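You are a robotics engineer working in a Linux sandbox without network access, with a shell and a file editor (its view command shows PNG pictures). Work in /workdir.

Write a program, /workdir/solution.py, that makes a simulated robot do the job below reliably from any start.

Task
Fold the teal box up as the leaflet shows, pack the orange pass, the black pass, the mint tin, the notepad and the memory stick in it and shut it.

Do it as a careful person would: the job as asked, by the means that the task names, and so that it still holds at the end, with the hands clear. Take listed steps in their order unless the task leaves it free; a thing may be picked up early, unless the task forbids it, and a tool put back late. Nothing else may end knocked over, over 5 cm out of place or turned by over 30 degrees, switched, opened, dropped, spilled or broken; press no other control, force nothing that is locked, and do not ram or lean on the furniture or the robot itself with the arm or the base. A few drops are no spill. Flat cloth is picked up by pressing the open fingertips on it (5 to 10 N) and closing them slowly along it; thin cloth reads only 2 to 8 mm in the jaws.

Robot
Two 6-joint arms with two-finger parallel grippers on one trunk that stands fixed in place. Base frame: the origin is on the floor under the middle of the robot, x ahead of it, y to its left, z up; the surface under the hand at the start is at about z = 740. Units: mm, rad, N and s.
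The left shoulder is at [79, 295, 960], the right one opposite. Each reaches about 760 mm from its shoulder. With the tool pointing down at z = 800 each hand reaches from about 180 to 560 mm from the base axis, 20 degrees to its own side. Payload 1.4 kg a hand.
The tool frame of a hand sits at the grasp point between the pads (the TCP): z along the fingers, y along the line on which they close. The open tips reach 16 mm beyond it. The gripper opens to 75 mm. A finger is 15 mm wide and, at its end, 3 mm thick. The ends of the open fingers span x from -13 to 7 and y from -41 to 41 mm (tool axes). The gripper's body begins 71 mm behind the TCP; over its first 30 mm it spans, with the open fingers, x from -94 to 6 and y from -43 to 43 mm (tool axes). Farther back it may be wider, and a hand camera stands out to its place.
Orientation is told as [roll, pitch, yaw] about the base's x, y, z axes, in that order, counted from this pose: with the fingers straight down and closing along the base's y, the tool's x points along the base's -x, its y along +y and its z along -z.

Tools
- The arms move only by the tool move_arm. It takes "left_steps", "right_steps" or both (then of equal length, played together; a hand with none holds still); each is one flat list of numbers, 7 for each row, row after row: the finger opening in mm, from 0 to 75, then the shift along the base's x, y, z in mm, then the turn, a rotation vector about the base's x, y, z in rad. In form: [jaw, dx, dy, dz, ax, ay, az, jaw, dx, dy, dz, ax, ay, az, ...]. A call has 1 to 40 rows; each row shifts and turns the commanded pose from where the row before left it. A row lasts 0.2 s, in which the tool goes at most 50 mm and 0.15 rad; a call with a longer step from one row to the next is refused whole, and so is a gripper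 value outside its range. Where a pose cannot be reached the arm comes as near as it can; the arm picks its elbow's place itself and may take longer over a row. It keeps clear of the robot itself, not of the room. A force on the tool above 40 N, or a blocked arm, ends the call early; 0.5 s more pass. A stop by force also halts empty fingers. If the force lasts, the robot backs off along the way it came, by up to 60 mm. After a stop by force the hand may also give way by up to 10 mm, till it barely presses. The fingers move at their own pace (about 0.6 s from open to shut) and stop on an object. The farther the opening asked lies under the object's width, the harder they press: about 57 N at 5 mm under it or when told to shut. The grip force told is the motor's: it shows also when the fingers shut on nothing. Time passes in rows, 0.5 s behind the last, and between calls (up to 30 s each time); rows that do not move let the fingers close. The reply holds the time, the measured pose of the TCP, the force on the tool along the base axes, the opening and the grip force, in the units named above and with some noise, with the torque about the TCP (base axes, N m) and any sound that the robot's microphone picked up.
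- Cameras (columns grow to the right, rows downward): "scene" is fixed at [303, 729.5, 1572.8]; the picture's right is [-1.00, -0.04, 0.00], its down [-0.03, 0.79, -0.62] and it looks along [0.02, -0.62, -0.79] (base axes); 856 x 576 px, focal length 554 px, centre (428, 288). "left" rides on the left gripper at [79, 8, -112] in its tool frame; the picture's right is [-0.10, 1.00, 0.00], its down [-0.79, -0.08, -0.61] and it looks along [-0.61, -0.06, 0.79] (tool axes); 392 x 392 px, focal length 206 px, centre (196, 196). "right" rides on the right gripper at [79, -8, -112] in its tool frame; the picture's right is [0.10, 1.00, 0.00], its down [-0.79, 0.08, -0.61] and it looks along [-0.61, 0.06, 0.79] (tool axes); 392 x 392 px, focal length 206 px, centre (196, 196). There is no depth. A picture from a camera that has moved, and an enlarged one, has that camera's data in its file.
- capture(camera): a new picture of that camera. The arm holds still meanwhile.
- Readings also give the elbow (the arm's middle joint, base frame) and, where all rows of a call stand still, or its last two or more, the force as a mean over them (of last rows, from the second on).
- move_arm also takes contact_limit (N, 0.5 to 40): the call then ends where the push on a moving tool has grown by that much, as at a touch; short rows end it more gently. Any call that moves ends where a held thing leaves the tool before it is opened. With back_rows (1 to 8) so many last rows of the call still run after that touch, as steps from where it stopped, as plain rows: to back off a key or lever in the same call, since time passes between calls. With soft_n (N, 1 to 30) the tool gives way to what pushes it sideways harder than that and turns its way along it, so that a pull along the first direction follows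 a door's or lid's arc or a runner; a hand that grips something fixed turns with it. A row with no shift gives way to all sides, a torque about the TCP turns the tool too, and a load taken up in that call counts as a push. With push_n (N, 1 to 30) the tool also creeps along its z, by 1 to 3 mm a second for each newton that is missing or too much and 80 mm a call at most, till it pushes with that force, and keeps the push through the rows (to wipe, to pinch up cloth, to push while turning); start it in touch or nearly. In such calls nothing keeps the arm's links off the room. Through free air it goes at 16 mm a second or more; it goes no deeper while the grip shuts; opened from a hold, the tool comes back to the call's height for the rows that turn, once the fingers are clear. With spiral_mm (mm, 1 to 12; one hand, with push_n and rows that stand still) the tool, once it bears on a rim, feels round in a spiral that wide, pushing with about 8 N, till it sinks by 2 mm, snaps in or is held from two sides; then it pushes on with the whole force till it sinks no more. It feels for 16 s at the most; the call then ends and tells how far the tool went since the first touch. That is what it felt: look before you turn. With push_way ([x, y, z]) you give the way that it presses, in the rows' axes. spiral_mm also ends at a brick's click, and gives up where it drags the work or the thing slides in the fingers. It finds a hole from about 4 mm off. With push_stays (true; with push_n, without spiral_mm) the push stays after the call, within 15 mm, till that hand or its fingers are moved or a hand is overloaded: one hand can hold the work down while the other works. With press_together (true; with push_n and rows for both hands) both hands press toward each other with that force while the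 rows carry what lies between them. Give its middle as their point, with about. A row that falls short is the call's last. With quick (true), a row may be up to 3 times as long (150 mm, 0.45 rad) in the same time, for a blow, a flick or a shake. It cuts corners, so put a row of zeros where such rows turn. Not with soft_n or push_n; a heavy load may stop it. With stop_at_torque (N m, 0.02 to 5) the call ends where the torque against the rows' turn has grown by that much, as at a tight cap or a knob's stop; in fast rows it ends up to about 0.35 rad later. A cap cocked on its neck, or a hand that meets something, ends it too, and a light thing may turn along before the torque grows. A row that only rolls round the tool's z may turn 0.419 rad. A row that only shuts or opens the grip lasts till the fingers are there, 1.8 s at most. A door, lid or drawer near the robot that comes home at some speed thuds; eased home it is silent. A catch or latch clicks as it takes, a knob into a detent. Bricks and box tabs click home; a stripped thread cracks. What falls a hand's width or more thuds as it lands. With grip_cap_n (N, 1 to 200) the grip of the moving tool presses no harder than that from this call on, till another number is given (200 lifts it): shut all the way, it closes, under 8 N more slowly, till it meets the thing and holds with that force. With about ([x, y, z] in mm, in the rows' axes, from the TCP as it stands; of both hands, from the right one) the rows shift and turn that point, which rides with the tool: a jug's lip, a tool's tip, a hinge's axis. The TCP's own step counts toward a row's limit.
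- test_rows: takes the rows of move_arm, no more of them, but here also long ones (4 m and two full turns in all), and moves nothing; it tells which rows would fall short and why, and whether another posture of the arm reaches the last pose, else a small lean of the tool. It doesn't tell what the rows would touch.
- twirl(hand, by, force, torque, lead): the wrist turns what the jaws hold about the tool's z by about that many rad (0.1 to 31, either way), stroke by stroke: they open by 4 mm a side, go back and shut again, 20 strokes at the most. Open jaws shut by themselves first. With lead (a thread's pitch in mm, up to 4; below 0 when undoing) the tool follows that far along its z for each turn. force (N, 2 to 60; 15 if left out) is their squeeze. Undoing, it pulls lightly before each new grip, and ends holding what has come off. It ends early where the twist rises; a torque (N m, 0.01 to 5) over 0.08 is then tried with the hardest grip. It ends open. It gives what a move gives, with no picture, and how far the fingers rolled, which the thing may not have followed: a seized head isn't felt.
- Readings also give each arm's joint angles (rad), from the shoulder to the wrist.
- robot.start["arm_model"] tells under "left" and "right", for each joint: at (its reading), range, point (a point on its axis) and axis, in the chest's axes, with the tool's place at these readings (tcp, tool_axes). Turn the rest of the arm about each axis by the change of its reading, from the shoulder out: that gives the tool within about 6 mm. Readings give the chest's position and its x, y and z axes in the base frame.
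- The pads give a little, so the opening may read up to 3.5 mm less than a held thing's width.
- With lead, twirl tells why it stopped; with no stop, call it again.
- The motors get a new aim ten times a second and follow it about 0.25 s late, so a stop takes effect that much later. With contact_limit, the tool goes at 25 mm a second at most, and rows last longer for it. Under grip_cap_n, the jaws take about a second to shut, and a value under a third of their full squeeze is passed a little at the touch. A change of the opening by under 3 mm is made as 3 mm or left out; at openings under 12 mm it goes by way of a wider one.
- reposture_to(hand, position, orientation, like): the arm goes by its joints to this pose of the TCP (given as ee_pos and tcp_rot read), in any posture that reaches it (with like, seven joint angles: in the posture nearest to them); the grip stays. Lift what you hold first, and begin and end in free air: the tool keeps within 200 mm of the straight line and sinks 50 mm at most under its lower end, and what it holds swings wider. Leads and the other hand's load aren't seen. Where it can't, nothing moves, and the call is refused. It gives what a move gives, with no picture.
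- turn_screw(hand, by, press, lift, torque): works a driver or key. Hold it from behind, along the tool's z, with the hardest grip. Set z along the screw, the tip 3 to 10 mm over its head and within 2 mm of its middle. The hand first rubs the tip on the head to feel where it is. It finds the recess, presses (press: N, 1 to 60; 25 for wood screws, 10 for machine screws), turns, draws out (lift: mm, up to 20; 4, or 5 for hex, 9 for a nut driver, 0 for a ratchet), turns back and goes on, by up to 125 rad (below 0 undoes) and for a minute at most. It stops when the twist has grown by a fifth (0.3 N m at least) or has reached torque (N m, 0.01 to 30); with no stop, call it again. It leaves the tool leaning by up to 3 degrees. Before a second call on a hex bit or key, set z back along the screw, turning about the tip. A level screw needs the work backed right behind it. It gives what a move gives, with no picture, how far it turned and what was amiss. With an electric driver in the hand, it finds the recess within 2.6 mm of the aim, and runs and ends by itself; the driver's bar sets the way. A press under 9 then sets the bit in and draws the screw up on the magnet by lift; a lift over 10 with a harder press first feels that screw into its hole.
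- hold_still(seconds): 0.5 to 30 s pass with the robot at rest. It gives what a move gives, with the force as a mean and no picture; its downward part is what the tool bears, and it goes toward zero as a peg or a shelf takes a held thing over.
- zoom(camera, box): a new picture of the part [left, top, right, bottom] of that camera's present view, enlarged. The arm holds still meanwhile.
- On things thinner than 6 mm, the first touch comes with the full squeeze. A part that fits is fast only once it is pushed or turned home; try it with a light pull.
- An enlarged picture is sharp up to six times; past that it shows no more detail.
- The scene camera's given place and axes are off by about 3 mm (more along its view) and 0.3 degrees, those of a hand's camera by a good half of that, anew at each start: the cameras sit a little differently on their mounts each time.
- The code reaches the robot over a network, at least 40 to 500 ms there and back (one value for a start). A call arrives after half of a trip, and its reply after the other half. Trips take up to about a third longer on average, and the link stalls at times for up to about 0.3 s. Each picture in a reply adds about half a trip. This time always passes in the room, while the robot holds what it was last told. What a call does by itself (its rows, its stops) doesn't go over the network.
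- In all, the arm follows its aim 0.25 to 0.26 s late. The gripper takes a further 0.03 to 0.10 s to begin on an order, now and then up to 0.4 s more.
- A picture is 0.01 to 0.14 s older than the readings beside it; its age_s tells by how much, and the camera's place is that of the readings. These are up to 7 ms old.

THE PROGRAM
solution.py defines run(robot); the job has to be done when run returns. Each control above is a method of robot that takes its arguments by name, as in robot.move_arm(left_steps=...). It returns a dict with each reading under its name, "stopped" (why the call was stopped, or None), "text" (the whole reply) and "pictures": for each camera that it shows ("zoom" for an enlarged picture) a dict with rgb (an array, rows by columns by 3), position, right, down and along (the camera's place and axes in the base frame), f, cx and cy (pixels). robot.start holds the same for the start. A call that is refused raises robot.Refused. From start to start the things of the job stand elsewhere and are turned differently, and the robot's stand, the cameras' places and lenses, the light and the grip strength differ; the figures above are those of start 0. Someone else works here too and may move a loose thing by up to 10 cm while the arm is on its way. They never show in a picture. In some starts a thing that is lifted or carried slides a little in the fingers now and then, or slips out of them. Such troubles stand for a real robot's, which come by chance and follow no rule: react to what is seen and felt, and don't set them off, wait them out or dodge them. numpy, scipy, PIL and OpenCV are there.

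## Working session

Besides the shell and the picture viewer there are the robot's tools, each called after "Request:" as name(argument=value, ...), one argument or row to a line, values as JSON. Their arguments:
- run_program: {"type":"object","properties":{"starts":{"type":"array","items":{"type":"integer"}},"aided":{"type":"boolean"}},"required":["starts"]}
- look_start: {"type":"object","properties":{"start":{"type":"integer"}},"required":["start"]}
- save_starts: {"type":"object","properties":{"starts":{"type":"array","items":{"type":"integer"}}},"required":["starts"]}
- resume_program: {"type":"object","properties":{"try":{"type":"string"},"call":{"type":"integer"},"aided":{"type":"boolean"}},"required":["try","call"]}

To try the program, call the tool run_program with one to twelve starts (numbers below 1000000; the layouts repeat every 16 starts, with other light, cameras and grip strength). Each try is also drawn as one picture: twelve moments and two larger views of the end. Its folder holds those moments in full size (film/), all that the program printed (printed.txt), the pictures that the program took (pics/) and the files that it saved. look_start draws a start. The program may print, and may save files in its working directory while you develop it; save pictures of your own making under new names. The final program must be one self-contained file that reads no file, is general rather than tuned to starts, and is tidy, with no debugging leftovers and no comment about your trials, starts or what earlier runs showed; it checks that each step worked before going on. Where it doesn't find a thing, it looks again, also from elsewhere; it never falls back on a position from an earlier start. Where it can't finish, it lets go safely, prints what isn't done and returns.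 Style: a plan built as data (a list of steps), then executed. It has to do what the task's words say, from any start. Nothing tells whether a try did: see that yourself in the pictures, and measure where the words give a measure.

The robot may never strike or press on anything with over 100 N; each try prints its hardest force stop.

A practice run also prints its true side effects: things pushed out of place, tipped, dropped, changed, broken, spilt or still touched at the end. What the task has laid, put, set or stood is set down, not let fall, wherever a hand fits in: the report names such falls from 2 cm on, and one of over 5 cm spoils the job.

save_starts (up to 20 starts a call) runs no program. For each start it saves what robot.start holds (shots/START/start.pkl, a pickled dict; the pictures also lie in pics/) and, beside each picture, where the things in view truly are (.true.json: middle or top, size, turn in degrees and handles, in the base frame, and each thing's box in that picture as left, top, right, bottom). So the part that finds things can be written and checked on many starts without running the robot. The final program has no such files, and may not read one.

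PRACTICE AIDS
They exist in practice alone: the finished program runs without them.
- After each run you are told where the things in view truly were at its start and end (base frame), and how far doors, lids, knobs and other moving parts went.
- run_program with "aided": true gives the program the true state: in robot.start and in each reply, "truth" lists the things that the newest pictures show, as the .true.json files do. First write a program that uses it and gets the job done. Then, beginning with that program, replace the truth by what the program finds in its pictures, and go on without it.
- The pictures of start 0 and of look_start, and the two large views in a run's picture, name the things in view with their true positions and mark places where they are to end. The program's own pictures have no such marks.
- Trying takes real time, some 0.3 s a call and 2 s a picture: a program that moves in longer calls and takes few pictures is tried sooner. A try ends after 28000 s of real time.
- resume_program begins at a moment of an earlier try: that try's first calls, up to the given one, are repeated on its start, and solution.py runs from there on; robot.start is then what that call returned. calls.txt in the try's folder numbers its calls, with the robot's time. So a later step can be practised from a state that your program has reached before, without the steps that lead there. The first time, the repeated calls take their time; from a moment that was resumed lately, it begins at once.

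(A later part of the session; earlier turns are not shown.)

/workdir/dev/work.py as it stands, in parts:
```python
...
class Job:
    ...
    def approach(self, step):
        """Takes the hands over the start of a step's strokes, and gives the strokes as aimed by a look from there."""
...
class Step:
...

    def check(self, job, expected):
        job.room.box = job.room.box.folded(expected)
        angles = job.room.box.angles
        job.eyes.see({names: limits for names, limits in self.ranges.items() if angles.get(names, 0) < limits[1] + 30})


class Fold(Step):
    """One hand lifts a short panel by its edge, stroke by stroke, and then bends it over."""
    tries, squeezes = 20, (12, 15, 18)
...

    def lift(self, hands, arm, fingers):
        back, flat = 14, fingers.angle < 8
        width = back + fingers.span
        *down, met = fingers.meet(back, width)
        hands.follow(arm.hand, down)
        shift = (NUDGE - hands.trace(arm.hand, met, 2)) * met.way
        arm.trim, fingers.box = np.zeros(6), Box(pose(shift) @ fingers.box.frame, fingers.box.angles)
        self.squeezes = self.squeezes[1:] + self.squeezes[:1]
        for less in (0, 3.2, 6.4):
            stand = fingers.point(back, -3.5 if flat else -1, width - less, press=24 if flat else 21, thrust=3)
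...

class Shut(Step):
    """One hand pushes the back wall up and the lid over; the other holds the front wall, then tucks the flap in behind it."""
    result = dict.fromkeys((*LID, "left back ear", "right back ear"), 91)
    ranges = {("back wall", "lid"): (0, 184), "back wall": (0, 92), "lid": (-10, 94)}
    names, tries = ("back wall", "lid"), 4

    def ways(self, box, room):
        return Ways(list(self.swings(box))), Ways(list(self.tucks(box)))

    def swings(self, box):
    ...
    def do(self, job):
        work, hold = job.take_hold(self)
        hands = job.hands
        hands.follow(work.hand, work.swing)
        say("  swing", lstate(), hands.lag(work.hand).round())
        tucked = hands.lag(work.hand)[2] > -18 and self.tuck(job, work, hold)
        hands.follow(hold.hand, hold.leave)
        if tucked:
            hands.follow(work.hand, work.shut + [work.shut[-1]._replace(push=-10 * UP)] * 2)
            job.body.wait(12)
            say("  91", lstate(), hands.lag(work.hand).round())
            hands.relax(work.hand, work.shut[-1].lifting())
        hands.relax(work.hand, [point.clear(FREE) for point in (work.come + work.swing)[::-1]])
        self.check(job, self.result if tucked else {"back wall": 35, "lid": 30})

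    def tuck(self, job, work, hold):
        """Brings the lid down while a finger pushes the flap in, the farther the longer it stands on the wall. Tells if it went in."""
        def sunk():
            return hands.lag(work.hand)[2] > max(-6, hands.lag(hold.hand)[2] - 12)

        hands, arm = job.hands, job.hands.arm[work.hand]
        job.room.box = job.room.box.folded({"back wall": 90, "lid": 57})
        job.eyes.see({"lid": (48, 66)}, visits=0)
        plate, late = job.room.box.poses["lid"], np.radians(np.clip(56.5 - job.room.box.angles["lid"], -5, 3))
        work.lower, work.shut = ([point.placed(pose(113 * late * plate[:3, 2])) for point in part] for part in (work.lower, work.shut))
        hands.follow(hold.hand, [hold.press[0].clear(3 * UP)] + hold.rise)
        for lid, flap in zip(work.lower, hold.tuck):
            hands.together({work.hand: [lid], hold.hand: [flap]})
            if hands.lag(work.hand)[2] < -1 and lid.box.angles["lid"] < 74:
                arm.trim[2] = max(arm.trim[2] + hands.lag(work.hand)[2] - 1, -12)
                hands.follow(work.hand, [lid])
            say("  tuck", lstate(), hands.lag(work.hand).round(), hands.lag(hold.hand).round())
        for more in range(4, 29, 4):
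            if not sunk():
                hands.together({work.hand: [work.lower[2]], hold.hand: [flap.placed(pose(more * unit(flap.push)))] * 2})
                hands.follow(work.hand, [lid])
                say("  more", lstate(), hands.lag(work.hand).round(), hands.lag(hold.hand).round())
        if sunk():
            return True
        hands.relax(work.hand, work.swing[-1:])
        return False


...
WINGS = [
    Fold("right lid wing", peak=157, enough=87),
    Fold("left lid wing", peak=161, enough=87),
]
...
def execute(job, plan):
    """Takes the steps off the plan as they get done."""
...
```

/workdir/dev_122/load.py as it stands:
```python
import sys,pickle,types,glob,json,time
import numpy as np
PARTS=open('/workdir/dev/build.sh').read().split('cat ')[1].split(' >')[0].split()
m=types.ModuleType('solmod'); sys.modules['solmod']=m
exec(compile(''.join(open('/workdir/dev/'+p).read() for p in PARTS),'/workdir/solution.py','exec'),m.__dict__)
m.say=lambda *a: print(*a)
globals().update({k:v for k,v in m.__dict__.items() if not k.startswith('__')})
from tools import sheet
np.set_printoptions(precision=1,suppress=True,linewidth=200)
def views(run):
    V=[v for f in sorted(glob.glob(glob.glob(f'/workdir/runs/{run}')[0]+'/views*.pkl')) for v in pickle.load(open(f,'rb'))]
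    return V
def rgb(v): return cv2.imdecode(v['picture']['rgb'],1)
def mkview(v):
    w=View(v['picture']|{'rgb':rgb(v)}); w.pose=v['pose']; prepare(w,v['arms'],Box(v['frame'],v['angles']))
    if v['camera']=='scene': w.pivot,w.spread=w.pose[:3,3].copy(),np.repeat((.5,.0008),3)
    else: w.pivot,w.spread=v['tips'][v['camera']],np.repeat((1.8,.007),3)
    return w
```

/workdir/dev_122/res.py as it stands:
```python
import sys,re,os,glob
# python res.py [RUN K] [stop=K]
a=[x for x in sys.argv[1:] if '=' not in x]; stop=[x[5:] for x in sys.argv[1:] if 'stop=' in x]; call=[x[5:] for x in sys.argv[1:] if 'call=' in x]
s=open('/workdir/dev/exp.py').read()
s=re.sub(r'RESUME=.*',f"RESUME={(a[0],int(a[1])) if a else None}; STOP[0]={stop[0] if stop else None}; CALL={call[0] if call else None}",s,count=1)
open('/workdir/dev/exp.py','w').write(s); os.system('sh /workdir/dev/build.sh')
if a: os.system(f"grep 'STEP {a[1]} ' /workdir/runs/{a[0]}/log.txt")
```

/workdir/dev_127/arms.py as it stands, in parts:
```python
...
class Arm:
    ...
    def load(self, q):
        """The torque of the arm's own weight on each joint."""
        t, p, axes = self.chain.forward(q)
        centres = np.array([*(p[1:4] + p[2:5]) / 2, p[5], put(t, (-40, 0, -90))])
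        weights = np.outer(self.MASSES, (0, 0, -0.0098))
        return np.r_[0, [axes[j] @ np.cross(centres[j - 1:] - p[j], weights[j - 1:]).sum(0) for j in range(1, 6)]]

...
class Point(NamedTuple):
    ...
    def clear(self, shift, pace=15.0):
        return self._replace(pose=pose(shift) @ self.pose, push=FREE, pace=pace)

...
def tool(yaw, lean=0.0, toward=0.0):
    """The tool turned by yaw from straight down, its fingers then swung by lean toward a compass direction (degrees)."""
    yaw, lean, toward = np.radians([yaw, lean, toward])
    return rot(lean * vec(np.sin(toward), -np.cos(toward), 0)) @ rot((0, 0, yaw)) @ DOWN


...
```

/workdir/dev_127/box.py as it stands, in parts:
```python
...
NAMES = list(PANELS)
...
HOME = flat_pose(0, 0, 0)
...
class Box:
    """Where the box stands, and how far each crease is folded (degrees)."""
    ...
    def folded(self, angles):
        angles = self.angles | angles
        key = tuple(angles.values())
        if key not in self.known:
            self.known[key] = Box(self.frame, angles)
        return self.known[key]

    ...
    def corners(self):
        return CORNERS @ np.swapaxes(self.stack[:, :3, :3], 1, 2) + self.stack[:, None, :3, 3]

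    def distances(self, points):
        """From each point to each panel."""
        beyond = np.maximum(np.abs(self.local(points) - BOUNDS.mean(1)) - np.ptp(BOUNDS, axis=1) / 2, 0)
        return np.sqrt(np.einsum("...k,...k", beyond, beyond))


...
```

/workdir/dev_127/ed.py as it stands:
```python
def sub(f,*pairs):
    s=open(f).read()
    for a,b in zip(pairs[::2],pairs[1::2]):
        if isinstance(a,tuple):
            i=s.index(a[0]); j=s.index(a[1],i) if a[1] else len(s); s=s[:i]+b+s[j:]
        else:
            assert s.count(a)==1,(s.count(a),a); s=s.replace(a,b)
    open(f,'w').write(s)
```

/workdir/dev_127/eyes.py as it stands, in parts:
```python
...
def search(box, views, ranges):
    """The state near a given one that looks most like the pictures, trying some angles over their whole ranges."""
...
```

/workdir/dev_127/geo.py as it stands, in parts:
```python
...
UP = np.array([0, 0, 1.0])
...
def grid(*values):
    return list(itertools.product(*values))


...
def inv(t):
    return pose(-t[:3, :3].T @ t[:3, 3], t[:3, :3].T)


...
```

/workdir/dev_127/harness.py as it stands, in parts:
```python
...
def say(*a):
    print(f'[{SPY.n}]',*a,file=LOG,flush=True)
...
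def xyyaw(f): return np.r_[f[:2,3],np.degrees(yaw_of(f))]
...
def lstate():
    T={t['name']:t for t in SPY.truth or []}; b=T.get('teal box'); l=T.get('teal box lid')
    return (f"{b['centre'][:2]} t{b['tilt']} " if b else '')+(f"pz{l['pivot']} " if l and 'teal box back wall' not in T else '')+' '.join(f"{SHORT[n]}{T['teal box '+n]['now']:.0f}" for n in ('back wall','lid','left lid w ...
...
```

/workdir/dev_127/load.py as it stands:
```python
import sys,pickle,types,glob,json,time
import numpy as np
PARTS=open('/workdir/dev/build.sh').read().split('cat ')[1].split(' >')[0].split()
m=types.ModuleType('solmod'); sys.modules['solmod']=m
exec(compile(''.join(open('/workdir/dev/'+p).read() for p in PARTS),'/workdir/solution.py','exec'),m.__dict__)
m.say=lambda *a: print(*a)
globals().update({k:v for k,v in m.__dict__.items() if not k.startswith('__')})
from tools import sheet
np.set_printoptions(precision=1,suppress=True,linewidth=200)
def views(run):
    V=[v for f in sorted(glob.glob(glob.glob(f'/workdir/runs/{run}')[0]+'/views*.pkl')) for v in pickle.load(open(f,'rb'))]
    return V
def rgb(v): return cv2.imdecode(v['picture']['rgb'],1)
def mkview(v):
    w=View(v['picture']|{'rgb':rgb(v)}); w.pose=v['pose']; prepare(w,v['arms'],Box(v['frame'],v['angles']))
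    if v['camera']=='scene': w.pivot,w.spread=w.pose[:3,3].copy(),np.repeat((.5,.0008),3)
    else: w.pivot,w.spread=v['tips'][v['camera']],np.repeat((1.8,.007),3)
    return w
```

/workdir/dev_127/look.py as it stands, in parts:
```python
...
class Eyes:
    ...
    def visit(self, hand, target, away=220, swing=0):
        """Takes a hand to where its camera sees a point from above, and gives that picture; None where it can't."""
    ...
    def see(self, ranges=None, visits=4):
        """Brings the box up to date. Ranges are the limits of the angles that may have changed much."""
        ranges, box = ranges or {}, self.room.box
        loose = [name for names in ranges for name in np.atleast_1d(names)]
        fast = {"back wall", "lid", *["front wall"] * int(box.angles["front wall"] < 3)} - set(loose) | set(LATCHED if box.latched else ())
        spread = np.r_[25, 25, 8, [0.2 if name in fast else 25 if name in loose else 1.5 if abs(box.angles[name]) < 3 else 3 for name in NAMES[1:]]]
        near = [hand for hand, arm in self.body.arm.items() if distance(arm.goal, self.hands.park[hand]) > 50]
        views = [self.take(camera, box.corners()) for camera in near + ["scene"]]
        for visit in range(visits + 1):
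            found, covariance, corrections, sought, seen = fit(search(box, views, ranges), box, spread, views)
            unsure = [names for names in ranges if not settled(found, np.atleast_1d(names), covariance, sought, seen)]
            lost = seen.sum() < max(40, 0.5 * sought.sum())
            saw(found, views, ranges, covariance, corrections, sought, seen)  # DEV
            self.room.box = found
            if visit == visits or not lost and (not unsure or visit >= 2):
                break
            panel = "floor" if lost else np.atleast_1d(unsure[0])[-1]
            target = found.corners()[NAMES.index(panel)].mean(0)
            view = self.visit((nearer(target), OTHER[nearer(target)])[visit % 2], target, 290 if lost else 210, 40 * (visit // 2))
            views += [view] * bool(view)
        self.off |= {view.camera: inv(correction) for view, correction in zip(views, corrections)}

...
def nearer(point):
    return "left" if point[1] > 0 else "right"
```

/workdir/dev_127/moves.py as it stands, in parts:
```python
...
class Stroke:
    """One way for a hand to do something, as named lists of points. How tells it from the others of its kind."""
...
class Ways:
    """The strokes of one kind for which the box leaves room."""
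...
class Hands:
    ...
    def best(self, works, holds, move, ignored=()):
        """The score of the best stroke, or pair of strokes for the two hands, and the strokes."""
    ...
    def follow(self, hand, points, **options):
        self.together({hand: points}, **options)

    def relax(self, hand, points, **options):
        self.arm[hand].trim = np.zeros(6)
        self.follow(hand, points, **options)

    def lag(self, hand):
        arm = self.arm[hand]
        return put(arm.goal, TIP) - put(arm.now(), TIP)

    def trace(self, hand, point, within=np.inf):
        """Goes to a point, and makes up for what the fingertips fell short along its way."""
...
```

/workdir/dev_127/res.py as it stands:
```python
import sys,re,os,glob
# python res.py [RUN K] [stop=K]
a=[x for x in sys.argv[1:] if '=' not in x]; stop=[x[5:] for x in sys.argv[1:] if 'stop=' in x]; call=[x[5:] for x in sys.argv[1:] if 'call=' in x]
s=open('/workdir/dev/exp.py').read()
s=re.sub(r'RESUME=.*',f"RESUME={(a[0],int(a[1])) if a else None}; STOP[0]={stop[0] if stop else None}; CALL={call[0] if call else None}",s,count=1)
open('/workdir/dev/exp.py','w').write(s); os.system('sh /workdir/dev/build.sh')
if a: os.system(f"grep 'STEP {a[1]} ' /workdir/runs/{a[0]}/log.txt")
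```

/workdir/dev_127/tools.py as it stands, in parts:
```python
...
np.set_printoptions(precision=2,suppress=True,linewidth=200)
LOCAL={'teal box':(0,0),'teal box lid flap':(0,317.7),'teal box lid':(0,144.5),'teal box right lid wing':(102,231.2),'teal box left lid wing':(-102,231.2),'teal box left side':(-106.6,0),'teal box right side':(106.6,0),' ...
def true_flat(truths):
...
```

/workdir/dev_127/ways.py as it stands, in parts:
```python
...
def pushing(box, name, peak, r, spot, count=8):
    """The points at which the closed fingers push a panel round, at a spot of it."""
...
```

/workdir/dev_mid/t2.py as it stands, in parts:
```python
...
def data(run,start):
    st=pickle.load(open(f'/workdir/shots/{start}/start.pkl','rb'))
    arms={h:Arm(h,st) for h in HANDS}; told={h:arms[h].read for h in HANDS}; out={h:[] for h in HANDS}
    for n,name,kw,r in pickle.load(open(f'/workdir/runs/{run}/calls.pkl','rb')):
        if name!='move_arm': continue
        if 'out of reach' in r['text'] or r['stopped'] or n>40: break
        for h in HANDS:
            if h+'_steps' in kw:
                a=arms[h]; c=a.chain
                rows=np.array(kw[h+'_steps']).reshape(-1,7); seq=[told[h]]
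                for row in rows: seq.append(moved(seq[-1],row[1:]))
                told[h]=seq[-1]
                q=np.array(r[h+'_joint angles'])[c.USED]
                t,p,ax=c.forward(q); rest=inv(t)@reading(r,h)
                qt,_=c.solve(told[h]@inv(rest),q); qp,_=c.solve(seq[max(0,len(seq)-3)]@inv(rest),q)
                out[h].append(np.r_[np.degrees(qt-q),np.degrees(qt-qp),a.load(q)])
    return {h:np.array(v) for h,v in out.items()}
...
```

```bash
cd /workdir/dev; cat > t.py <<'E'
from load import *
for run in ('111_start340','111_start356'):
    L=pickle.load(open(f'/workdir/runs/{run}/calls.pkl','rb')); last=0; pn=0
    log=open(f'/workdir/runs/{run}/log.txt').read().splitlines()
    for n,name,kw,r in L:
        T={t['name']:t for t in r.get('truth') or []}.get('teal box right lid wing')
        if T:
            if 91<last<100 and T['now']<last-2:
                print(run,pn,n,last,T['now'])
                for l in log:
                    k=int(l[1:l.find(']')]) if l[0]=='[' else 0
                    if pn-6<=k<=n+2: print('   ',l[:150])
                for m,name,kw,r in L[pn-1:n]:
                    if 'left_ee_pos' in r: print('      ',m,name,r['left_ee_pos'],r['left_tcp_rot'],r['right_ee_pos'])
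            last=T['now']; pn=n
E
python3 t.py; sed -n '/def route/,/def follow/p' moves.py; cat room.py
```

```text
111_start340 563 564 94.4 88.2
    [557]   spot min l 0.94 418,552,-153 e5,-1 z749
    [557]  slide 0.96 l(60, 275, 270, 0, 0) r(55, -45, 90, 18, 90)
       563 move_arm [520.4, 217.2, 757.4] [-0.012, -0.016, -1.792] [450.4, -87.8, 761.3]
       564 move_arm [562.7, 233.4, 758.1] [-0.005, -0.016, -1.93] [443.9, -59.9, 762.1]
111_start356 537 538 91.7 84.9
    [531]   spot min l 0.93 417,550,-151 e4,-2 z749
    [531]  slide 0.96 l(60, 275, 270, 0, 0) r(55, -45, 90, 18, 90)
       537 move_arm [525.6, 217.3, 758.2] [0.0, -0.018, -1.805] [448.5, -86.6, 761.4]
       538 move_arm [561.6, 235.1, 758.0] [0.003, -0.019, -1.922] [444.7, -57.6, 762.0]
    def route(self, hand, start, goal, jaw, other, load=None, ignored=()):
        """The score of the best way from one pose to another, past the other hand's balls, and the way. A load is points of the tool."""
        arm, room = self.arm[hand], self.room
        ends = posture(arm, np.array([start, goal]))[0]
        count = int(max(np.abs(ends[1] - ends[0]).max() / 0.12, np.linalg.norm(gap(start, goal)[:3]) / 30)) + 1
        t = np.linspace(0, 1, count + 1)
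        arch = np.minimum(1.3 * np.sin(np.pi * t), 1)[:, None]
        best = (-np.inf, None)
        for k, (back, aside, up, lift) in enumerate(DETOURS):
            share = np.sin(np.pi / 2 * t) ** 2 if lift else t
            path = pose(arm.errors[6:9]) @ arm.chain.forward(ends[0] + share[:, None] * (ends[1] - ends[0]) - arch * (0, lift, 0, 0, 0, 0))[0]
            path[0], path[-1] = start, goal
            path[:, :3, 3] += arch * vec(-back, aside * arm.side, up)
            centres, inside = balls(arm, path, jaw)
            away = np.clip(np.minimum(*(np.linalg.norm(centres[:, 0] - end[0], axis=1) for end in centres[[0, -1]])) / 12, 1, 6)
            over_box = np.minimum(box_room(centres, room.box) / away, 1)
            if load is not None:
                over_box = np.minimum(over_box, [(room.box.distances(put(step, load)).min() - 9) / 20 for step in path])
            scores = np.min([room.score(centres, inside, ignored), over_box, apart(centres, other)[:, 0] / 25 - 0.8], 0)
            best = max(best, (0.7 * scores.min() + 0.3 * over_box.min() * (scores.min() > 0) - 0.03 * k, list(path[1:])), key=score_of)
            if all(along.min() > min(along[0], along[-1]) - 0.1 for along in (scores, over_box)):
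                break
        return best

    def arrive(self, goals, jaws=None):
        """Takes the hands to these poses, one after the other, by way of their resting places where that is safer."""
        jaws = {hand: arm.jaw for hand, arm in self.arm.items()} | (jaws or {})
        direct = [(hand, goal) for hand, goal in goals.items()
                  if distance(self.arm[hand].goal, goal) > 2 or jaws[hand] != self.arm[hand].jaw]
        plans = [direct, direct[::-1]] + [[(hand, self.park[hand])] + order for order in (direct, direct[::-1]) for hand, _ in direct]
        best = (-np.inf, None)
        for plan in plans:
            where, legs = {hand: arm.goal for hand, arm in self.arm.items()}, []
            for hand, goal in plan:
                other = OTHER[hand]
                blocking = balls(self.arm[other], where[other], max(jaws[other], self.arm[other].jaw))[0]
                legs.append((*self.route(hand, where[hand], goal, max(jaws[hand], self.arm[hand].jaw), blocking), hand))
                where[hand] = goal
            best = max(best, (min((leg[0] for leg in legs), default=1) - 0.05 * len(legs), legs), key=score_of)
            if best[0] > 0.5:
                break
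        if best[0] < 0.2: say("route", round(best[0], 2))  # DEV
        for _, path, hand in best[1]:
            self.relax(hand, [Point(step, pace=48, jaw=jaws[hand]) for step in path], grip_cap_n=200)

    def only(self, goals=None, jaws=None):
        """Takes some hands to these poses, and the others to their resting places."""
        self.arrive(self.park | (goals or {}), jaws)

    def together(self, paths, **options):
        stopped = self.body.move(paths, **options)
        if stopped:
            raise Trouble(f"an arm was stopped ({stopped})")

    def follow(self, hand, points, **options):

# ---------------------------------------------------------------- keeping clear

SIZES = {"orange pass": (64, 94, 15), "black pass": (64, 94, 15), "mint tin": (61, 47, 19), "notepad": (51, 38, 18),
         "memory stick": (70, 30, 18), "leaflet": (6, 440, 320)}
FINGER_BALLS = np.array([(x, z, r) for z, r, xs in ((13, 2.5, (-3, 3)), (3, 3, (-11, -4, 3)), (-10, 5, (-23, -10, 2)),
                         (-25, 8, (-36, -18, 0)), (-42, 11, (-55, -30, -4)), (-55, 14, (-88, -62, -35, -7))) for x in xs])
HAND_BALLS = np.array([(x, y, -74, 17) for x in (-81, -43, -5) for y in (-52, -18, 18, 52)]
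                      + [(-44.5, 0, z, 32) for z in (-105, -140, -175)] + [(-85, 0, -100, 14)]
                      + [(x, 0, -125, 9) for x in (0, 25, 50)] + [(84, 0, -122, 24)])
FINGERS = 2 * len(FINGER_BALLS)
BALLS = np.array([(x, side * r, z) for side in (1, -1) for x, z, r in FINGER_BALLS] + list(HAND_BALLS[:, :3]))
OPENING = np.outer(np.sign(BALLS[:, 1]) * (np.arange(len(BALLS)) < FINGERS), (0, 0.5, 0))
RADII = np.r_[FINGER_BALLS[:, 2], FINGER_BALLS[:, 2], HAND_BALLS[:, 3], 46, 42, [36] * 5, 48]
AMPLE = np.where(RADII < 10, 6.0, 14.0)
OUTERMOST = FINGERS + np.array([0, 3, 8, 11, 12, 14, 19, 20, 21])
# The closed fingers' edges: x and half thickness at each z of the tool.
_Z = np.arange(16, -56, -2.0)
FINGER_EDGES = np.array([(x, side * np.interp(-z, (-16, 0, 15, 40, 55), (3, 6, 12, 22, 30)), z) for z in _Z for side in (-1, 1)
                         for x in (6.5, -np.interp(-z, (-16, 0, 20, 40, 55), (6, 18, 38, 60, 100)))])


def posture(arm, poses):
    """For true poses: the joint angles, how far they lie inside their ranges, and the elbow, wrist joint and wrist."""
    r = poses[..., :3, :3]
    wrist = poses[..., :3, 3] - r @ vec(44.1, 0, 166.3)
    d = wrist - vec(60, 300 * arm.side, 960) - arm.errors[6:9]
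    bearing = np.arctan2(d[..., 1], d[..., 0])
    out = np.stack([np.cos(bearing), np.sin(bearing), 0 * bearing], -1)
    across = (np.cross((0, 0, 1), out)[..., None, :] @ r)[..., 0, :]
    pitch = np.arctan2((out * r[..., 2]).sum(-1), r[..., 2, 2]) % (2 * np.pi)
    x, z = np.hypot(d[..., 0], d[..., 1]) - 20 - 74 * np.sin(pitch), d[..., 2] - 74 * np.cos(pitch)
    fold = (x ** 2 + z ** 2 - 264 ** 2 - 252.2 ** 2) / (2 * 264 * 252.2)
    bend = np.arccos(np.clip(fold, -1, 1))
    upper = np.arctan2(x, z) - np.arctan2(252.2 * np.sin(bend), 264 + 252.2 * np.cos(bend))
    q = np.stack([-arm.side * bearing, upper, bend + 0.24, pitch - upper - bend - 0.24,
                  np.pi / 2 + arm.side * np.arcsin(across[..., 2]), -arm.side * np.arctan2(across[..., 0], across[..., 1])], -1)
    low, high = arm.chain.range.T
    inside = np.minimum(q - arm.errors[:6] - low, high - q + arm.errors[:6]).min(-1)
    inside = np.minimum(inside, np.where(fold < 1, bend - 0.45, 0.55 - fold))
    along = lambda angle: out * np.sin(angle)[..., None] + vec(0, 0, 1) * np.cos(angle)[..., None]
    joint = wrist - 74 * along(pitch)
    return q, inside, (joint - 252.2 * along(upper + bend), joint, wrist, along(pitch + np.pi / 2))


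def hand_balls(poses, jaws):
    """The middles of balls that fill the hand."""
    local = BALLS + np.asarray(jaws, float)[..., None, None] * OPENING
    return poses[..., None, :3, 3] + local @ np.swapaxes(poses[..., :3, :3], -1, -2)


def balls(arm, poses, jaws):
    """The same for the hand and the forearm, and how far the joints lie inside their ranges."""
    _, inside, (elbow, joint, wrist, normal) = posture(arm, poses)
    links = [wrist - 45 * normal] + [joint + (elbow - joint) * k / 6 for k in range(7)]
    return np.concatenate([hand_balls(poses, jaws), np.stack(links, -2)], -2), inside


def ordered(arm, poses, pushes, jaws):
    """The balls where the controller takes the hand to be: it sees the command, which lies beyond a pushing hand."""
    q = posture(arm, poses)[0] - arm.errors[:6]
    return balls(arm, arm.chain.forward(q + arm.effort(q, pushes) / Arm.STIFFNESS)[0], jaws)


def apart(a, b, some=slice(None)):
    """For each pose of one hand's balls and each of the other's, the least gap between them."""
    radii = RADII[some]
    gaps = cdist(a[..., some, :].reshape(-1, 3), b[..., some, :].reshape(-1, 3))
    gaps = gaps.reshape(len(gaps) // len(radii), len(radii), -1, len(radii))
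    return ((gaps - radii[:, None, None]).min(1) - radii).min(-1)


def off_stand(centres):
    """The gaps between a hand's balls and the robot's stand."""
    x, z = np.maximum(centres[..., 0] - 140, 0), np.maximum(centres[..., 2] - 880, 0)
    return np.sqrt(x * x + z * z) - 18 - RADII[:centres.shape[-2]]


def off_block(points, frame, size):
    """The distances of points from a block that stands on a frame."""
    beyond = np.maximum(np.abs(put(inv(frame), points) - (0, 0, size[2] / 2)) - np.divide(size, 2), 0)
    return np.sqrt(dot(beyond, beyond))


def blocks(name):
    """The sizes of blocks that make up a thing."""
    return [(58, 94, 11.5), (68, 21, 17)] if "pass" in name else [SIZES[name]]


def footprint(name, frame):
    """Points all over a thing's underside."""
    return put(frame, np.array(grid(*[np.linspace(-0.5, 0.5, int(size / 25) + 2) for size in SIZES[name][:2]], [0])) * SIZES[name])


def box_room(centres, box, touched=()):
    """The room that the box leaves a hand: 1 is ample, below 0 they touch. Touched names what its fingers are meant to meet."""
    count = centres.shape[-2]
    gaps = box.distances(centres) - RADII[:count, None]
    gaps[..., :len(BALLS) if "palm" in touched else FINGERS, [name in touched for name in NAMES]] = np.inf
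    return (gaps.min(-1) / AMPLE[:count]).min(-1)


class Room:
    """The box, the other things, those laid in it, and the least x and the span of y at which there is sure to be table."""

    def __init__(self, box):
        self.box = box
        self.edge, self.span = 0.0, (0.0, 0.0)
        self.things, self.laid = {}, set()

    def safe(self, frame):
        """How far the box's weight bears behind the table's edge."""
        return min(frame[0, 3], put(frame, (0, 100, 0))[0]) - self.edge

    def in_the_way(self, boxes, margin=14):
        """The loose things that the box would come near in any of these states."""
        return [name for name, frame in self.things.items() if name != "leaflet" and frame[2, 3] == TABLE
                and min(box.distances(footprint(name, frame)).min() for box in boxes) < margin]

    def score(self, centres, inside, touched=()):
        """The room that all but the box leaves a hand."""
        x, y, z = np.moveaxis(centres, -1, 0)
        shoulder = np.sqrt((x - 60) ** 2 + (np.abs(y) - 300) ** 2 + np.maximum(np.abs(z - 950) - 50, 0) ** 2) - 55
        gaps = np.where(RADII < 6 * bool(touched), 99, z - TABLE)
        for name in self.things.keys() - set(touched):
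            near = x > 480 if name == "leaflet" else z < TABLE + 65
            gaps[near] = np.minimum(gaps[near], off_block(centres[near], self.things[name], SIZES[name]))
        room = np.minimum(np.minimum(off_stand(centres) / 25, (shoulder - RADII) / 45), (gaps - RADII) / AMPLE)
        return np.minimum(room.min(-1), inside / 0.3)
```

```bash
cd /workdir/dev; PYTHONPATH=. python3 - <<'E'
from ed import sub
sub('work.py',
'''    def lift(self, hands, arm, fingers):
''','''    def check(self, job, expected):
        if not expected:
            middle = job.room.box.middle(self.name)
            job.eyes.visit(nearer(middle), middle, 210)
        super().check(job, expected)

    def lift(self, hands, arm, fingers):
''',
'''class Shut(Step):
''','''class Nudge(Step):
    """One hand taps a wing of the raised lid inward, so that it clears the box's side."""
    tries, slack, tapped = 3, 1, False

    def lack(self, room):
        return float(not self.tapped)

    def ways(self, box, room):
        strokes = []
        for yaw, lean, along in grid(range(0, 360, 45), [(0, 0)] + grid((18, 34), range(0, 360, 45)), (-25, 25)):
            push = pushing(box.folded({self.name: 86}), self.name, self.peak, tool(yaw, *lean), (28, along), 2)
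            first = push[0].clear(-16 * push[0].way)
            strokes.append(Stroke(0, [self.name], lean[0] / 200, (yaw, *lean, along), come=[first.clear(50 * UP), first], push=push))
        return Ways(strokes), None

    def do(self, job):
        (work,) = job.approach(self)
        job.hands.follow(work.hand, work.come + work.push[:-1])
        job.hands.trace(work.hand, work.push[-1], 3)
        say("  nudge", lstate(), job.hands.lag(work.hand).round())
        job.hands.relax(work.hand, work.come[::-1])
        say("  after", lstate())
        self.tapped = True

    def check(self, job, expected):
        job.eyes.see(Shut.ranges)


class Shut(Step):
''',
'''        tucked = hands.lag(work.hand)[2] > -18 and self.tuck(job, work, hold)
''','''        job.room.box = job.room.box.folded({"back wall": 90, "lid": 57})
        job.eyes.see({"lid": (30, 66)}, visits=0)
        caught = job.room.box.angles["lid"] < 45 or hands.lag(work.hand)[2] < -18
        tucked = not caught and self.tuck(job, work, hold)
''',
'''        job.room.box = job.room.box.folded({"back wall": 90, "lid": 57})
        job.eyes.see({"lid": (48, 66)}, visits=0)
''','',
'''else {"back wall": 35, "lid": 30})
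''','''else {"back wall": 35, "lid": 30})
        if caught:
            execute(job, [Nudge(wing.name, peak=112) for wing in WINGS])
            self.check(job, {})
''')
sub('box.py','''    def distances(self, points):
''','''    def middle(self, name):
        return self.corners()[NAMES.index(name)].mean(0)

    def distances(self, points):
''')
sub('look.py','''            panel = "floor" if lost else np.atleast_1d(unsure[0])[-1]
            target = found.corners()[NAMES.index(panel)].mean(0)
''','''            target = found.middle("floor" if lost else np.atleast_1d(unsure[0])[-1])
''')
E
cat > t.py <<'E'
from load import *
for f in sorted(glob.glob('/workdir/runs/11[123]_*/ck_37.pkl')):
    n,(job,plan,W)=pickle.load(open(f,'rb')); job.room.box=job.room.box.folded({'back wall':44,'lid':19}); out=[]
    t=time.time()
    for w in WINGS:
        s,st=job.hands.best(*Nudge(w.name,peak=112).ways(Box(HOME,job.room.box.angles),job.room),job.room.box.frame@inv(HOME))
        out+=[round(s,2),*[x.hand[0]+str(x.how) for x in st]]
    print(f.split('/')[3],xyyaw(job.room.box.frame).round(),*out,round(time.time()-t,1))
E
python3 t.py; grep -h -A1 "  swing" ../runs/11[1237]_*/log.txt ../runs/129*/log.txt | grep -o "Lid[0-9]*~[0-9]*([0-9]*)" | sort | uniq -c | tr '\n' ' '
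```

```text
111_start340 [419. -22. -21.] 0.53 r(315, 34, 45, -25) 1.0 l(270, 18, 0, 25) 0.2
111_start342 [401.  -8. -22.] 0.29 l(270, 34, 45, -25) 1.0 l(270, 0, 0, -25) 0.2
111_start343 [361. -63. -11.] 0.92 r(315, 34, 45, 25) 1.0 l(225, 18, 0, -25) 0.2
111_start345 [383. -44. -11.] 0.87 r(315, 34, 45, -25) 1.0 l(270, 0, 0, -25) 0.2
111_start346 [356.  95. 178.] 0.99 r(315, 18, 180, 25) 0.92 l(225, 34, 135, -25) 0.2
111_start350 [403.  23. -14.] 0.61 l(270, 34, 45, -25) 1.0 l(270, 18, 0, 25) 0.2
111_start356 [416. -30.  -5.] 0.66 l(225, 34, 45, -25) 1.0 l(225, 18, 0, -25) 0.2
111_start358 [402. -12. -21.] 0.49 r(315, 34, 45, -25) 1.0 l(270, 0, 0, -25) 0.2
111_start359 [402. -41.  -0.] 0.79 l(225, 34, 45, -25) 1.0 l(225, 18, 0, -25) 0.2
111_start361 [355. -63.  -4.] 0.92 l(225, 34, 45, -25) 1.0 l(225, 18, 0, -25) 0.2
111_start362 [368.  85. 179.] 1.0 r(315, 18, 180, 25) 0.92 l(225, 34, 135, -25) 0.2
111_start366 [419.  46. -14.] 0.54 l(270, 34, 45, -25) 1.0 l(270, 18, 0, 25) 0.2
112_start368 [365. -64.  -1.] 0.92 l(225, 34, 45, -25) 1.0 l(225, 18, 0, -25) 0.2
112_start369 [360. -62. -11.] 0.89 r(315, 34, 45, 25) 1.0 l(225, 18, 0, -25) 0.2
112_start370 [398. -11.   8.] 0.92 l(225, 34, 45, -25) 1.0 l(225, 18, 0, -25) 0.2
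112_start371 [380. -69.   1.] 0.75 r(315, 34, 45, -25) 1.0 l(225, 18, 0, -25) 0.2
112_start372 [395. -30.  -9.] 0.81 r(315, 34, 45, -25) 1.0 l(225, 18, 0, -25) 0.2
112_start373 [402. -71.   3.] 0.53 r(315, 34, 45, -25) 1.0 l(225, 18, 0, -25) 0.2
112_start374 [406.  -0. -18.] 0.34 l(270, 34, 45, -25) 1.0 l(270, 18, 0, 25) 0.2
112_start375 [364. -65. -10.] 0.92 r(315, 34, 45, 25) 1.0 l(225, 18, 0, -25) 0.2
112_start377 [403. -35.   1.] 0.92 l(225, 34, 45, -25) 1.0 l(225, 18, 0, -25) 0.2
112_start378 [360.  93. 179.] 0.99 r(315, 18, 180, 25) 0.92 l(225, 34, 135, -25) 0.2
112_start379 [397. -11.   0.] 0.92 l(225, 34, 45, -25) 1.0 l(225, 18, 0, -25) 0.2
112_start382 [401.  38. -11.] 0.92 l(270, 34, 45, -25) 1.0 l(270, 18, 0, 25) 0.2
113_start369 [372. -72. -11.] 0.78 r(315, 34, 45, 25) 1.0 l(225, 18, 0, -25) 0.2
113_start370 [370. -72.   2.] 0.92 r(315, 34, 45, 25) 1.0 l(225, 18, 0, -25) 0.2
113_start372 [395. -37. -21.] 0.74 r(315, 34, 45, -25) 1.0 l(270, 18, 0, 25) 0.2
113_start384 [363. -67.  -1.] 0.79 l(225, 34, 45, -25) 1.0 l(225, 18, 0, -25) 0.2
113_start387 [383. -71.  -1.] 0.72 r(315, 34, 45, -25) 1.0 l(225, 18, 0, -25) 0.2
113_start392 [381. -92.  -0.] 0.79 r(315, 34, 45, 25) 1.0 l(225, 18, 0, -25) 0.2
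113_start394 [357.  94. 178.] 1.0 r(270, 18, 180, 25) 0.92 l(225, 34, 135, -25) 0.2
113_start396 [352. -65.  -4.] 0.92 l(225, 34, 45, -25) 0.99 l(225, 18, 0, -25) 0.2
113_start397 [385. -75.   1.] 0.73 r(315, 34, 45, -25) 1.0 l(225, 18, 0, -25) 0.2
113_start398 [386.  33.  -5.] 0.92 l(270, 34, 45, -25) 1.0 l(225, 18, 45, -25) 0.2
113_start399 [383. -42.   1.] 0.76 l(225, 34, 45, -25) 1.0 l(225, 18, 0, -25) 0.2
      1 Lid54~0(53)       1 Lid54~1(54)       1 Lid54~1(55)       1 Lid55~0(54)       1 Lid55~1(56)       2 Lid56~0(54)       3 Lid56~0(55)       1 Lid56~1(54)       1 Lid56~1(55)       2 Lid57~0(55)       8 Lid57~0(56)       1 Lid57~1(56)       1 Lid57~1(57)       2 Lid58~0(56)       2 Lid58~0(57)       1 Lid58~0(58)       2 Lid58~1(57)       1 Lid58~1(58)       2 Lid59~0(58)       1 Lid60~1(58)       1 Lid60~1(59)       1 Lid60~1(63)       1 Lid61~0(63)       1 Lid61~1(60)       1 Lid69~1(94) 
```

```bash
cd /workdir/dev; nproc; cat > t.py <<'E'
from load import *
import re, multiprocessing as mp
def one(f):
    run=f.split('/')[3]; ns=[int(m) for m in re.findall(r'\[(\d+)\]   swing',open(f).read())]
    if not ns: return ''
    V=[v for g in sorted(glob.glob(f'/workdir/runs/{run}/views*.pkl'))[-2:] for v in pickle.load(open(g,'rb'))]; out=[]
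    for n in ns:
        vs=[v for v in V if n<v['n']<=n+3]
        if len(vs)<3: continue
        box=Box(vs[0]['frame'],vs[0]['angles']); W=[mkview(v) for v in vs]
        t=time.time(); a=search(box,W,{'lid':(30,66)}).angles['lid']; b=search(box,W,{'lid':(48,66)}).angles['lid']
        out.append(f'{a:.0f}/{b:.0f}')
    return ' '.join(out)
fs=sorted(glob.glob('/workdir/runs/1[01][0-9]_*/log.txt'))
with mp.Pool(4) as p: print(*p.map(one,fs))
E
time python3 t.py; sed -n '/^def likeness/,/^def search/p' eyes.py; python res.py 129_start436 37 call=878
```

```text
2
 57/57 57/57 57/56 55/56 57/57 55/56 57/56 57/58 57/57 57/56 58/58 57/57 54/56  54/56 54/53 57/57 55/56 57/57 57/57 54/56 55/56 57/56 54/53 55/56 57/57 54/53 57/56 55/56 57/56 57/56 54/53 57/57 54/56 54/53 54/53 54/53 57/57 55/53 58/57 54/53 54/53 54/53 54/53 54/53 57/57 57/57 57/57 58/58 54/56 55/56 60/60 54/53 58/58 55/56 55/53 54/53 55/56 55/56 57/57 50/52 55/56 55/56 66/64 57/57 55/53 54/53 57/56 55/56  55/56 55/56 55/56 54/53 54/53 57/57    
def likeness(box, views):
    """How well a state of the box explains the pictures (about mm2 of card)."""
    total = 0.0
    for view in views:
        edges = Edges(box, view, view.pose)
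        total += (view.vote * silhouette(box, view, view.pose, 2)).sum() * view.grain
        total += 40 * (sample(view.near_ridge, edges.px[edges.rims]) - 0.3).sum()
    return total


def varied(box, change):
    """The box with its place, its yaw and its angles changed (mm and degrees)."""
    frame = flat_pose(*(box.frame[:2, 3] + change[:2]), yaw_of(box.frame) + np.radians(change[2]))
    return Box(frame, {name: box.angles[name] + d for name, d in zip(NAMES[1:], change[3:])})


def search(box, views, ranges):
[837] STEP 37 Shut lid t 1782 cpu 72
real	0m10.832s
user	0m18.973s
sys	0m1.422s
```

Request:
resume_program(
  try="128_start436",
  call=878,
  aided=true,
)

```text
start 436: the program ran to its end; ended at 2140 s after 127 calls; force stops 0; side effects: none; picture: runs/134_start436/film.png
truly, at the start (base frame, mm): teal box middle [522.0, -85.0, 741.0], turned 32.0 degrees; orange pass middle [418.0, -334.0, 748.0], turned 51.0 degrees; teal box inside top [521.0, -84.0, 743.0], turned 32.0 degrees; black pass middle [631.0, -383.0, 748.0], turned 0.0 degrees; mint tin middle [536.0, 287.0, 749.0], turned -44.0 degrees; notepad middle [651.0, 494.0, 749.0], turned -43.0 degrees; memory stick middle [446.0, 491.0, 749.0], turned 15.0 degrees; teal box left back ear middle [347.0, -55.0, 741.0], turned to 0.0 degrees (shut 90.0, open 0.0); teal box left side middle [408.0, -155.0, 741.0], turned to 0.0 degrees (shut 90.0, open 0.0); teal box left lid wing middle [294.0, 51.0, 741.0], turned to 0.0 degrees (shut 90.0, open 0.0); teal box left front ear middle [470.0, -255.0, 741.0], turned to -0.0 degrees (shut 90.0, open 0.0); teal box back wall middle [460.0, 16.0, 741.0], turned to -0.0 degrees (shut 90.0, open 0.0); teal box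 lid middle [401.0, 112.0, 741.0], turned to -0.0 degrees (shut 90.0, open 0.0); teal box front wall middle [584.0, -186.0, 741.0], turned to -0.0 degrees (shut 90.0, open 0.0); teal box wall top middle [599.0, -211.0, 741.0], turned to -0.0 degrees (shut 90.0, open 0.0); teal box inner wall middle [615.0, -236.0, 741.0], turned to -0.0 degrees (shut 90.0, open 0.0)
truly, at the end (base frame, mm): teal box middle [491.0, -66.0, 741.0], turned -2.0 degrees; teal box inside top [491.0, -65.0, 743.0], turned -2.0 degrees; green lanyard head middle [450.0, -739.0, 795.0], turned -90.0 degrees; pass sleeve middle [350.0, -811.0, 784.0], turned -90.0 degrees; teal box wall top middle [488.0, -155.0, 794.0], turned to 94.2 degrees (shut 90.0, open 0.0); teal box front wall middle [488.0, -158.0, 768.0], turned to 89.5 degrees (shut 90.0, open 0.0); teal box inner wall middle [488.0, -151.0, 768.0], turned to 85.0 degrees (shut 90.0, open 0.0)
truly, parts that move: teal box left back ear turns from 90 (shut) to 0 (open) degrees: 0 at the start, 0 to 95.4 on the way, 89.5 at the end; teal box left side turns from 90 (shut) to 0 (open) degrees: 0 at the start, 0 to 90.5 on the way, 90.4 at the end; teal box left lid wing turns from 90 (shut) to 0 (open) degrees: 0 at the start, 0 to 102.6 on the way, 99.5 at the end; teal box left front ear turns from 90 (shut) to 0 (open) degrees: -0 at the start, -0 to -0 on the way, -0 at the end; teal box back wall turns from 90 (shut) to 0 (open) degrees: -0 at the start, -0 to 90.7 on the way, 87.8 at the end; teal box lid turns from 90 (shut) to 0 (open) degrees: -0 at the start, -0 to 94.4 on the way, 94.4 at the end; teal box front wall turns from 90 (shut) to 0 (open) degrees: -0 at the start, -0 to 90.3 on the way, 89.5 at the end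; teal box wall top turns from 90 (shut) to 0 (open) degrees: -0 at the start, -0 to 94.3 on the way, 94.2 at the end
```

```bash
cd /workdir/runs; d=$(ls -d 13*_start436 | tail -1); echo $d; cut -c1-170 $d/log.txt
```

```text
134_start436
[888] GRAFT {'Ls': 90.5, 'Rs': 91.4, 'Rb': 98.9, 'F': 89.5, 'T': 92.4, 'I': 86.8, 'Lid': 18.2, 'Lw': 91.0, 'Fl': 78.8}
[888] STEP 37 Shut lid t 1872 cpu 1
[888]  settle [0.74] l(-90, 32, -18, 40) r(90, 0, 0) 
[893]   swing [417.0, -34.0] t0 B91 Lid39 Lw91 Fl79 T94 [ -1. -21.  14.]
[896]  see lrs 220/306 419,-36,-10 e1,1,0 l0,5,0 r-1,-4,-2 Lid42~1(39)
[901]  see lrs 340/503 419,-61,-6 e3,1,0 l2,3,2 r1,-2,2 B63~0 B48~1 Lid15~2(19)
[903]  see lrsl 466/710 418,-61,-6 e3,1,0 l2,2,1 r1,-2,1 l2,0,0 B63~0 B45~1 Lid18~1(19)
[906]  see lrslr 511/824 419,-61,-6 e4,1,0 l3,2,1 r2,-1,2 l3,0,0 r-4,-2,3 B63~0(62) B45~1(44) Lid18~1(19) Rw93~1(88)
[906] STEP 38 Nudge right lid wing t 1914 cpu 4
[906]  settle [0.66] r(315, 34, 45, -25) 
[909]  see rs 138/232 418,-61,-6 e3,1,0 r5,-1,1
[911]   nudge [401.0, -57.0] t0 B42 Lid18 Lw91 Rw96 Fl79 T94 [ 13. -10.   4.]
[912]   after [401.0, -57.0] t0 B42 Lid18 Lw91 Rw91 Fl79 T94
[912] STEP 39 Nudge left lid wing t 1928 cpu 4
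[912]  settle [1.0] l(225, 18, 0, -25) 
[916]  see ls 227/406 401,-59,0 e-1,2,0 l-3,-2,-1
[916]  settle [1.0] l(270, 0, 0, -25) 
[919]  see ls 232/344 400,-60,0 e-1,1,0 l-2,-1,1
[921]   nudge [404.0, -56.0] t0 B41 Lid18 Lw103 Rw91 Fl79 T94 [-9. -3. -2.]
[922]   after [404.0, -56.0] t0 B41 Lid18 Lw100 Rw91 Fl79 T94
[924]  see s 162/252 403,-59,-2 e-2,1,0 B60~1 B41~4 Lid19~4(18) Lw90~3(100)!
[926]  see sl 240/402 406,-60,-2 e1,0,0 l-1,3,4 B60~0(59) B39~2(41) Lid22~2(18) Lw94~1(100)
[926] route 0.19
[929]  see slr 355/527 407,-60,-2 e2,0,0 l0,2,4 r-1,0,2 B60~0(59) B40~1(41) Lid20~1(18)
[929]  settle [1.0] l(-90, 32, 0, 0) r(90, 0, 0) 
[934]  see lrs 329/501 406,-59,-2 e1,1,0 l0,4,1 r-1,-2,1
[937]   swing [401.0, -78.0] t0 B91 Lid50 Lw100 Rw91 Fl78 T94 [  1. -12.   9.]
[940]  see lrs 131/187 405,-80,-1 e3,1,-1 l1,3,1 r0,-4,-2 Lid57~1(50)
[943]   tuck [402.0, -92.0] t0 B91 Lid51 Lw100 Rw91 Fl81 T94 [-0. -4. -3.] [-0.  2.  2.]
[945]   tuck [402.0, -93.0] t0 B91 Lid52 Lw100 Rw91 Fl121 T94 [-1. -3. -4.] [ 0. -0.  4.]
[947]   tuck [402.0, -93.0] t0 B91 Lid60 Lw100 Rw91 Fl128 T94 [-1.  0. -4.] [2. 0. 5.]
[948]   tuck [402.0, -93.0] t0 B91 Lid66 Lw100 Rw91 Fl131 T94 [-1.  2. -4.] [3. 1. 7.]
[949]   tuck [403.0, -94.0] t0 B91 Lid69 Lw100 Rw91 Fl133 T94 [ -1.   3. -10.] [2. 2. 9.]
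[951]   more [402.0, -94.0] t0 B90 Lid70 Lw100 Rw91 Fl134 T94 [ -1.   2. -10.] [2. 4. 9.]
[953]   more [402.0, -93.0] t0 B88 Lid72 Lw100 Rw91 Fl134 T94 [ -0.   0. -10.] [ 2.  6. 10.]
[955]   more [402.0, -92.0] t0 B86 Lid74 Lw100 Rw91 Fl133 T94 [-1. -2. -9.] [ 3.  8. 10.]
[957]   more [402.0, -90.0] t0 B86 Lid74 Lw100 Rw91 Fl132 T94 [-0. -3. -9.] [ 4.  9. 11.]
[959]   more [402.0, -87.0] t0 B86 Lid74 Lw100 Rw91 Fl132 T94 [-1. -6. -9.] [ 4. 11. 11.]
[961]   more [402.0, -84.0] t0 B86 Lid74 Lw100 Rw91 Fl131 T94 [-1. -7. -9.] [ 4. 12. 13.]
[963]   more [403.0, -81.0] t0 B86 Lid75 Lw100 Rw91 Fl130 T94 [-2. -9. -9.] [ 4. 14. 14.]
[969]  see lrs 325/479 401,-78,-2 e-2,0,0 l-1,5,1 r-1,-4,1 B93~0(93) B52~1(50) Lid40~1(44)
[969]  settle [1.0] l(-90, 32, 0, 0) r(90, 0, 0) 
[974]   swing [401.0, -74.0] t0 B88 Lid62 Lw100 Rw90 Fl80 T94 [ 2. -0.  2.]
[977]  see lrs 98/106 401,-77,-2 e-1,1,0 l0,1,1 r0,-3,-2 Lid60~1(62)
[979]   tuck [401.0, -74.0] t0 B89 Lid66 Lw100 Rw90 Fl80 T94 [2. 1. 2.] [ 1. -1. -1.]
[980]   tuck [401.0, -69.0] t0 B85 Lid72 Lw100 Rw90 Fl99 T94 [1. 1. 0.] [ 2. -4. -1.]
[981]   tuck [401.0, -67.0] t0 pz[404.0, 28.0, 794.0] Lid76 Lw100 Rw90 Fl100 T94 [ 2. -0.  1.] [ 2. -4. -1.]
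[982]   tuck [401.0, -66.0] t0 pz[404.0, 29.0, 794.0] Lid80 Lw100 Rw90 Fl98 T94 [ 2. -0.  2.] [ 2. -3. -1.]
[983]   tuck [401.0, -66.0] t0 pz[404.0, 29.0, 794.0] Lid84 Lw100 Rw90 Fl93 T94 [2. 0. 2.] [ 2. -3. -1.]
[986]   91 [401.0, -66.0] t0 pz[404.0, 28.0, 794.0] Lid94 Lw100 Rw90 Fl85 T94 [2. 1. 5.]
[991]  see lrs 363/477 400,-69,-1 e-2,1,0 l0,2,-1 r0,-3,0 B175~9(182) B89~0(88) Lid86~9(94)! Lw91~3(100)! Fl91~3(86)
[993]  see lrsr 447/585 401,-69,-2 e-1,0,0 l-2,5,2 r0,-4,0 r-1,0,2 B177~6(182) B89~0(88) Lid88~6(94) Lw91~3(100)! Fl91~3(86)
[996]  see lrsrl 514/679 402,-69,-1 e-1,0,0 l-2,5,2 r0,-4,0 r0,1,2 l-4,-1,2 B179~2(182) B89~0(88) Lid90~2(94) Lw91~3(100)! Fl91~3(86)
[996] STEP 38 PressHome lid t 2116 cpu 12
[996]  settle [0.96] r(np.float64(39.986458656290374), np.float64(1.0407324962643312), 0, 18, 0) 
[1000]  see rs 127/140 406,-69,-1 e3,0,0 r4,0,2 Fl91~3(86)
[1001]   drawn [491.0, -66.0] t0 B88 Lid94 Rw90 Fl85 T94 [ 1. -3. -3.]
[1004]  see rs 116/160 498,-70,-2 e6,0,0 r3,0,1 B171~1(182)! B89~1(88) Lid82~0(94)! Fl91~3(85)
[1004] STEP 39 Shut lid t 2134 cpu 13
[1005] END cpu 12 clock 2139.6
```

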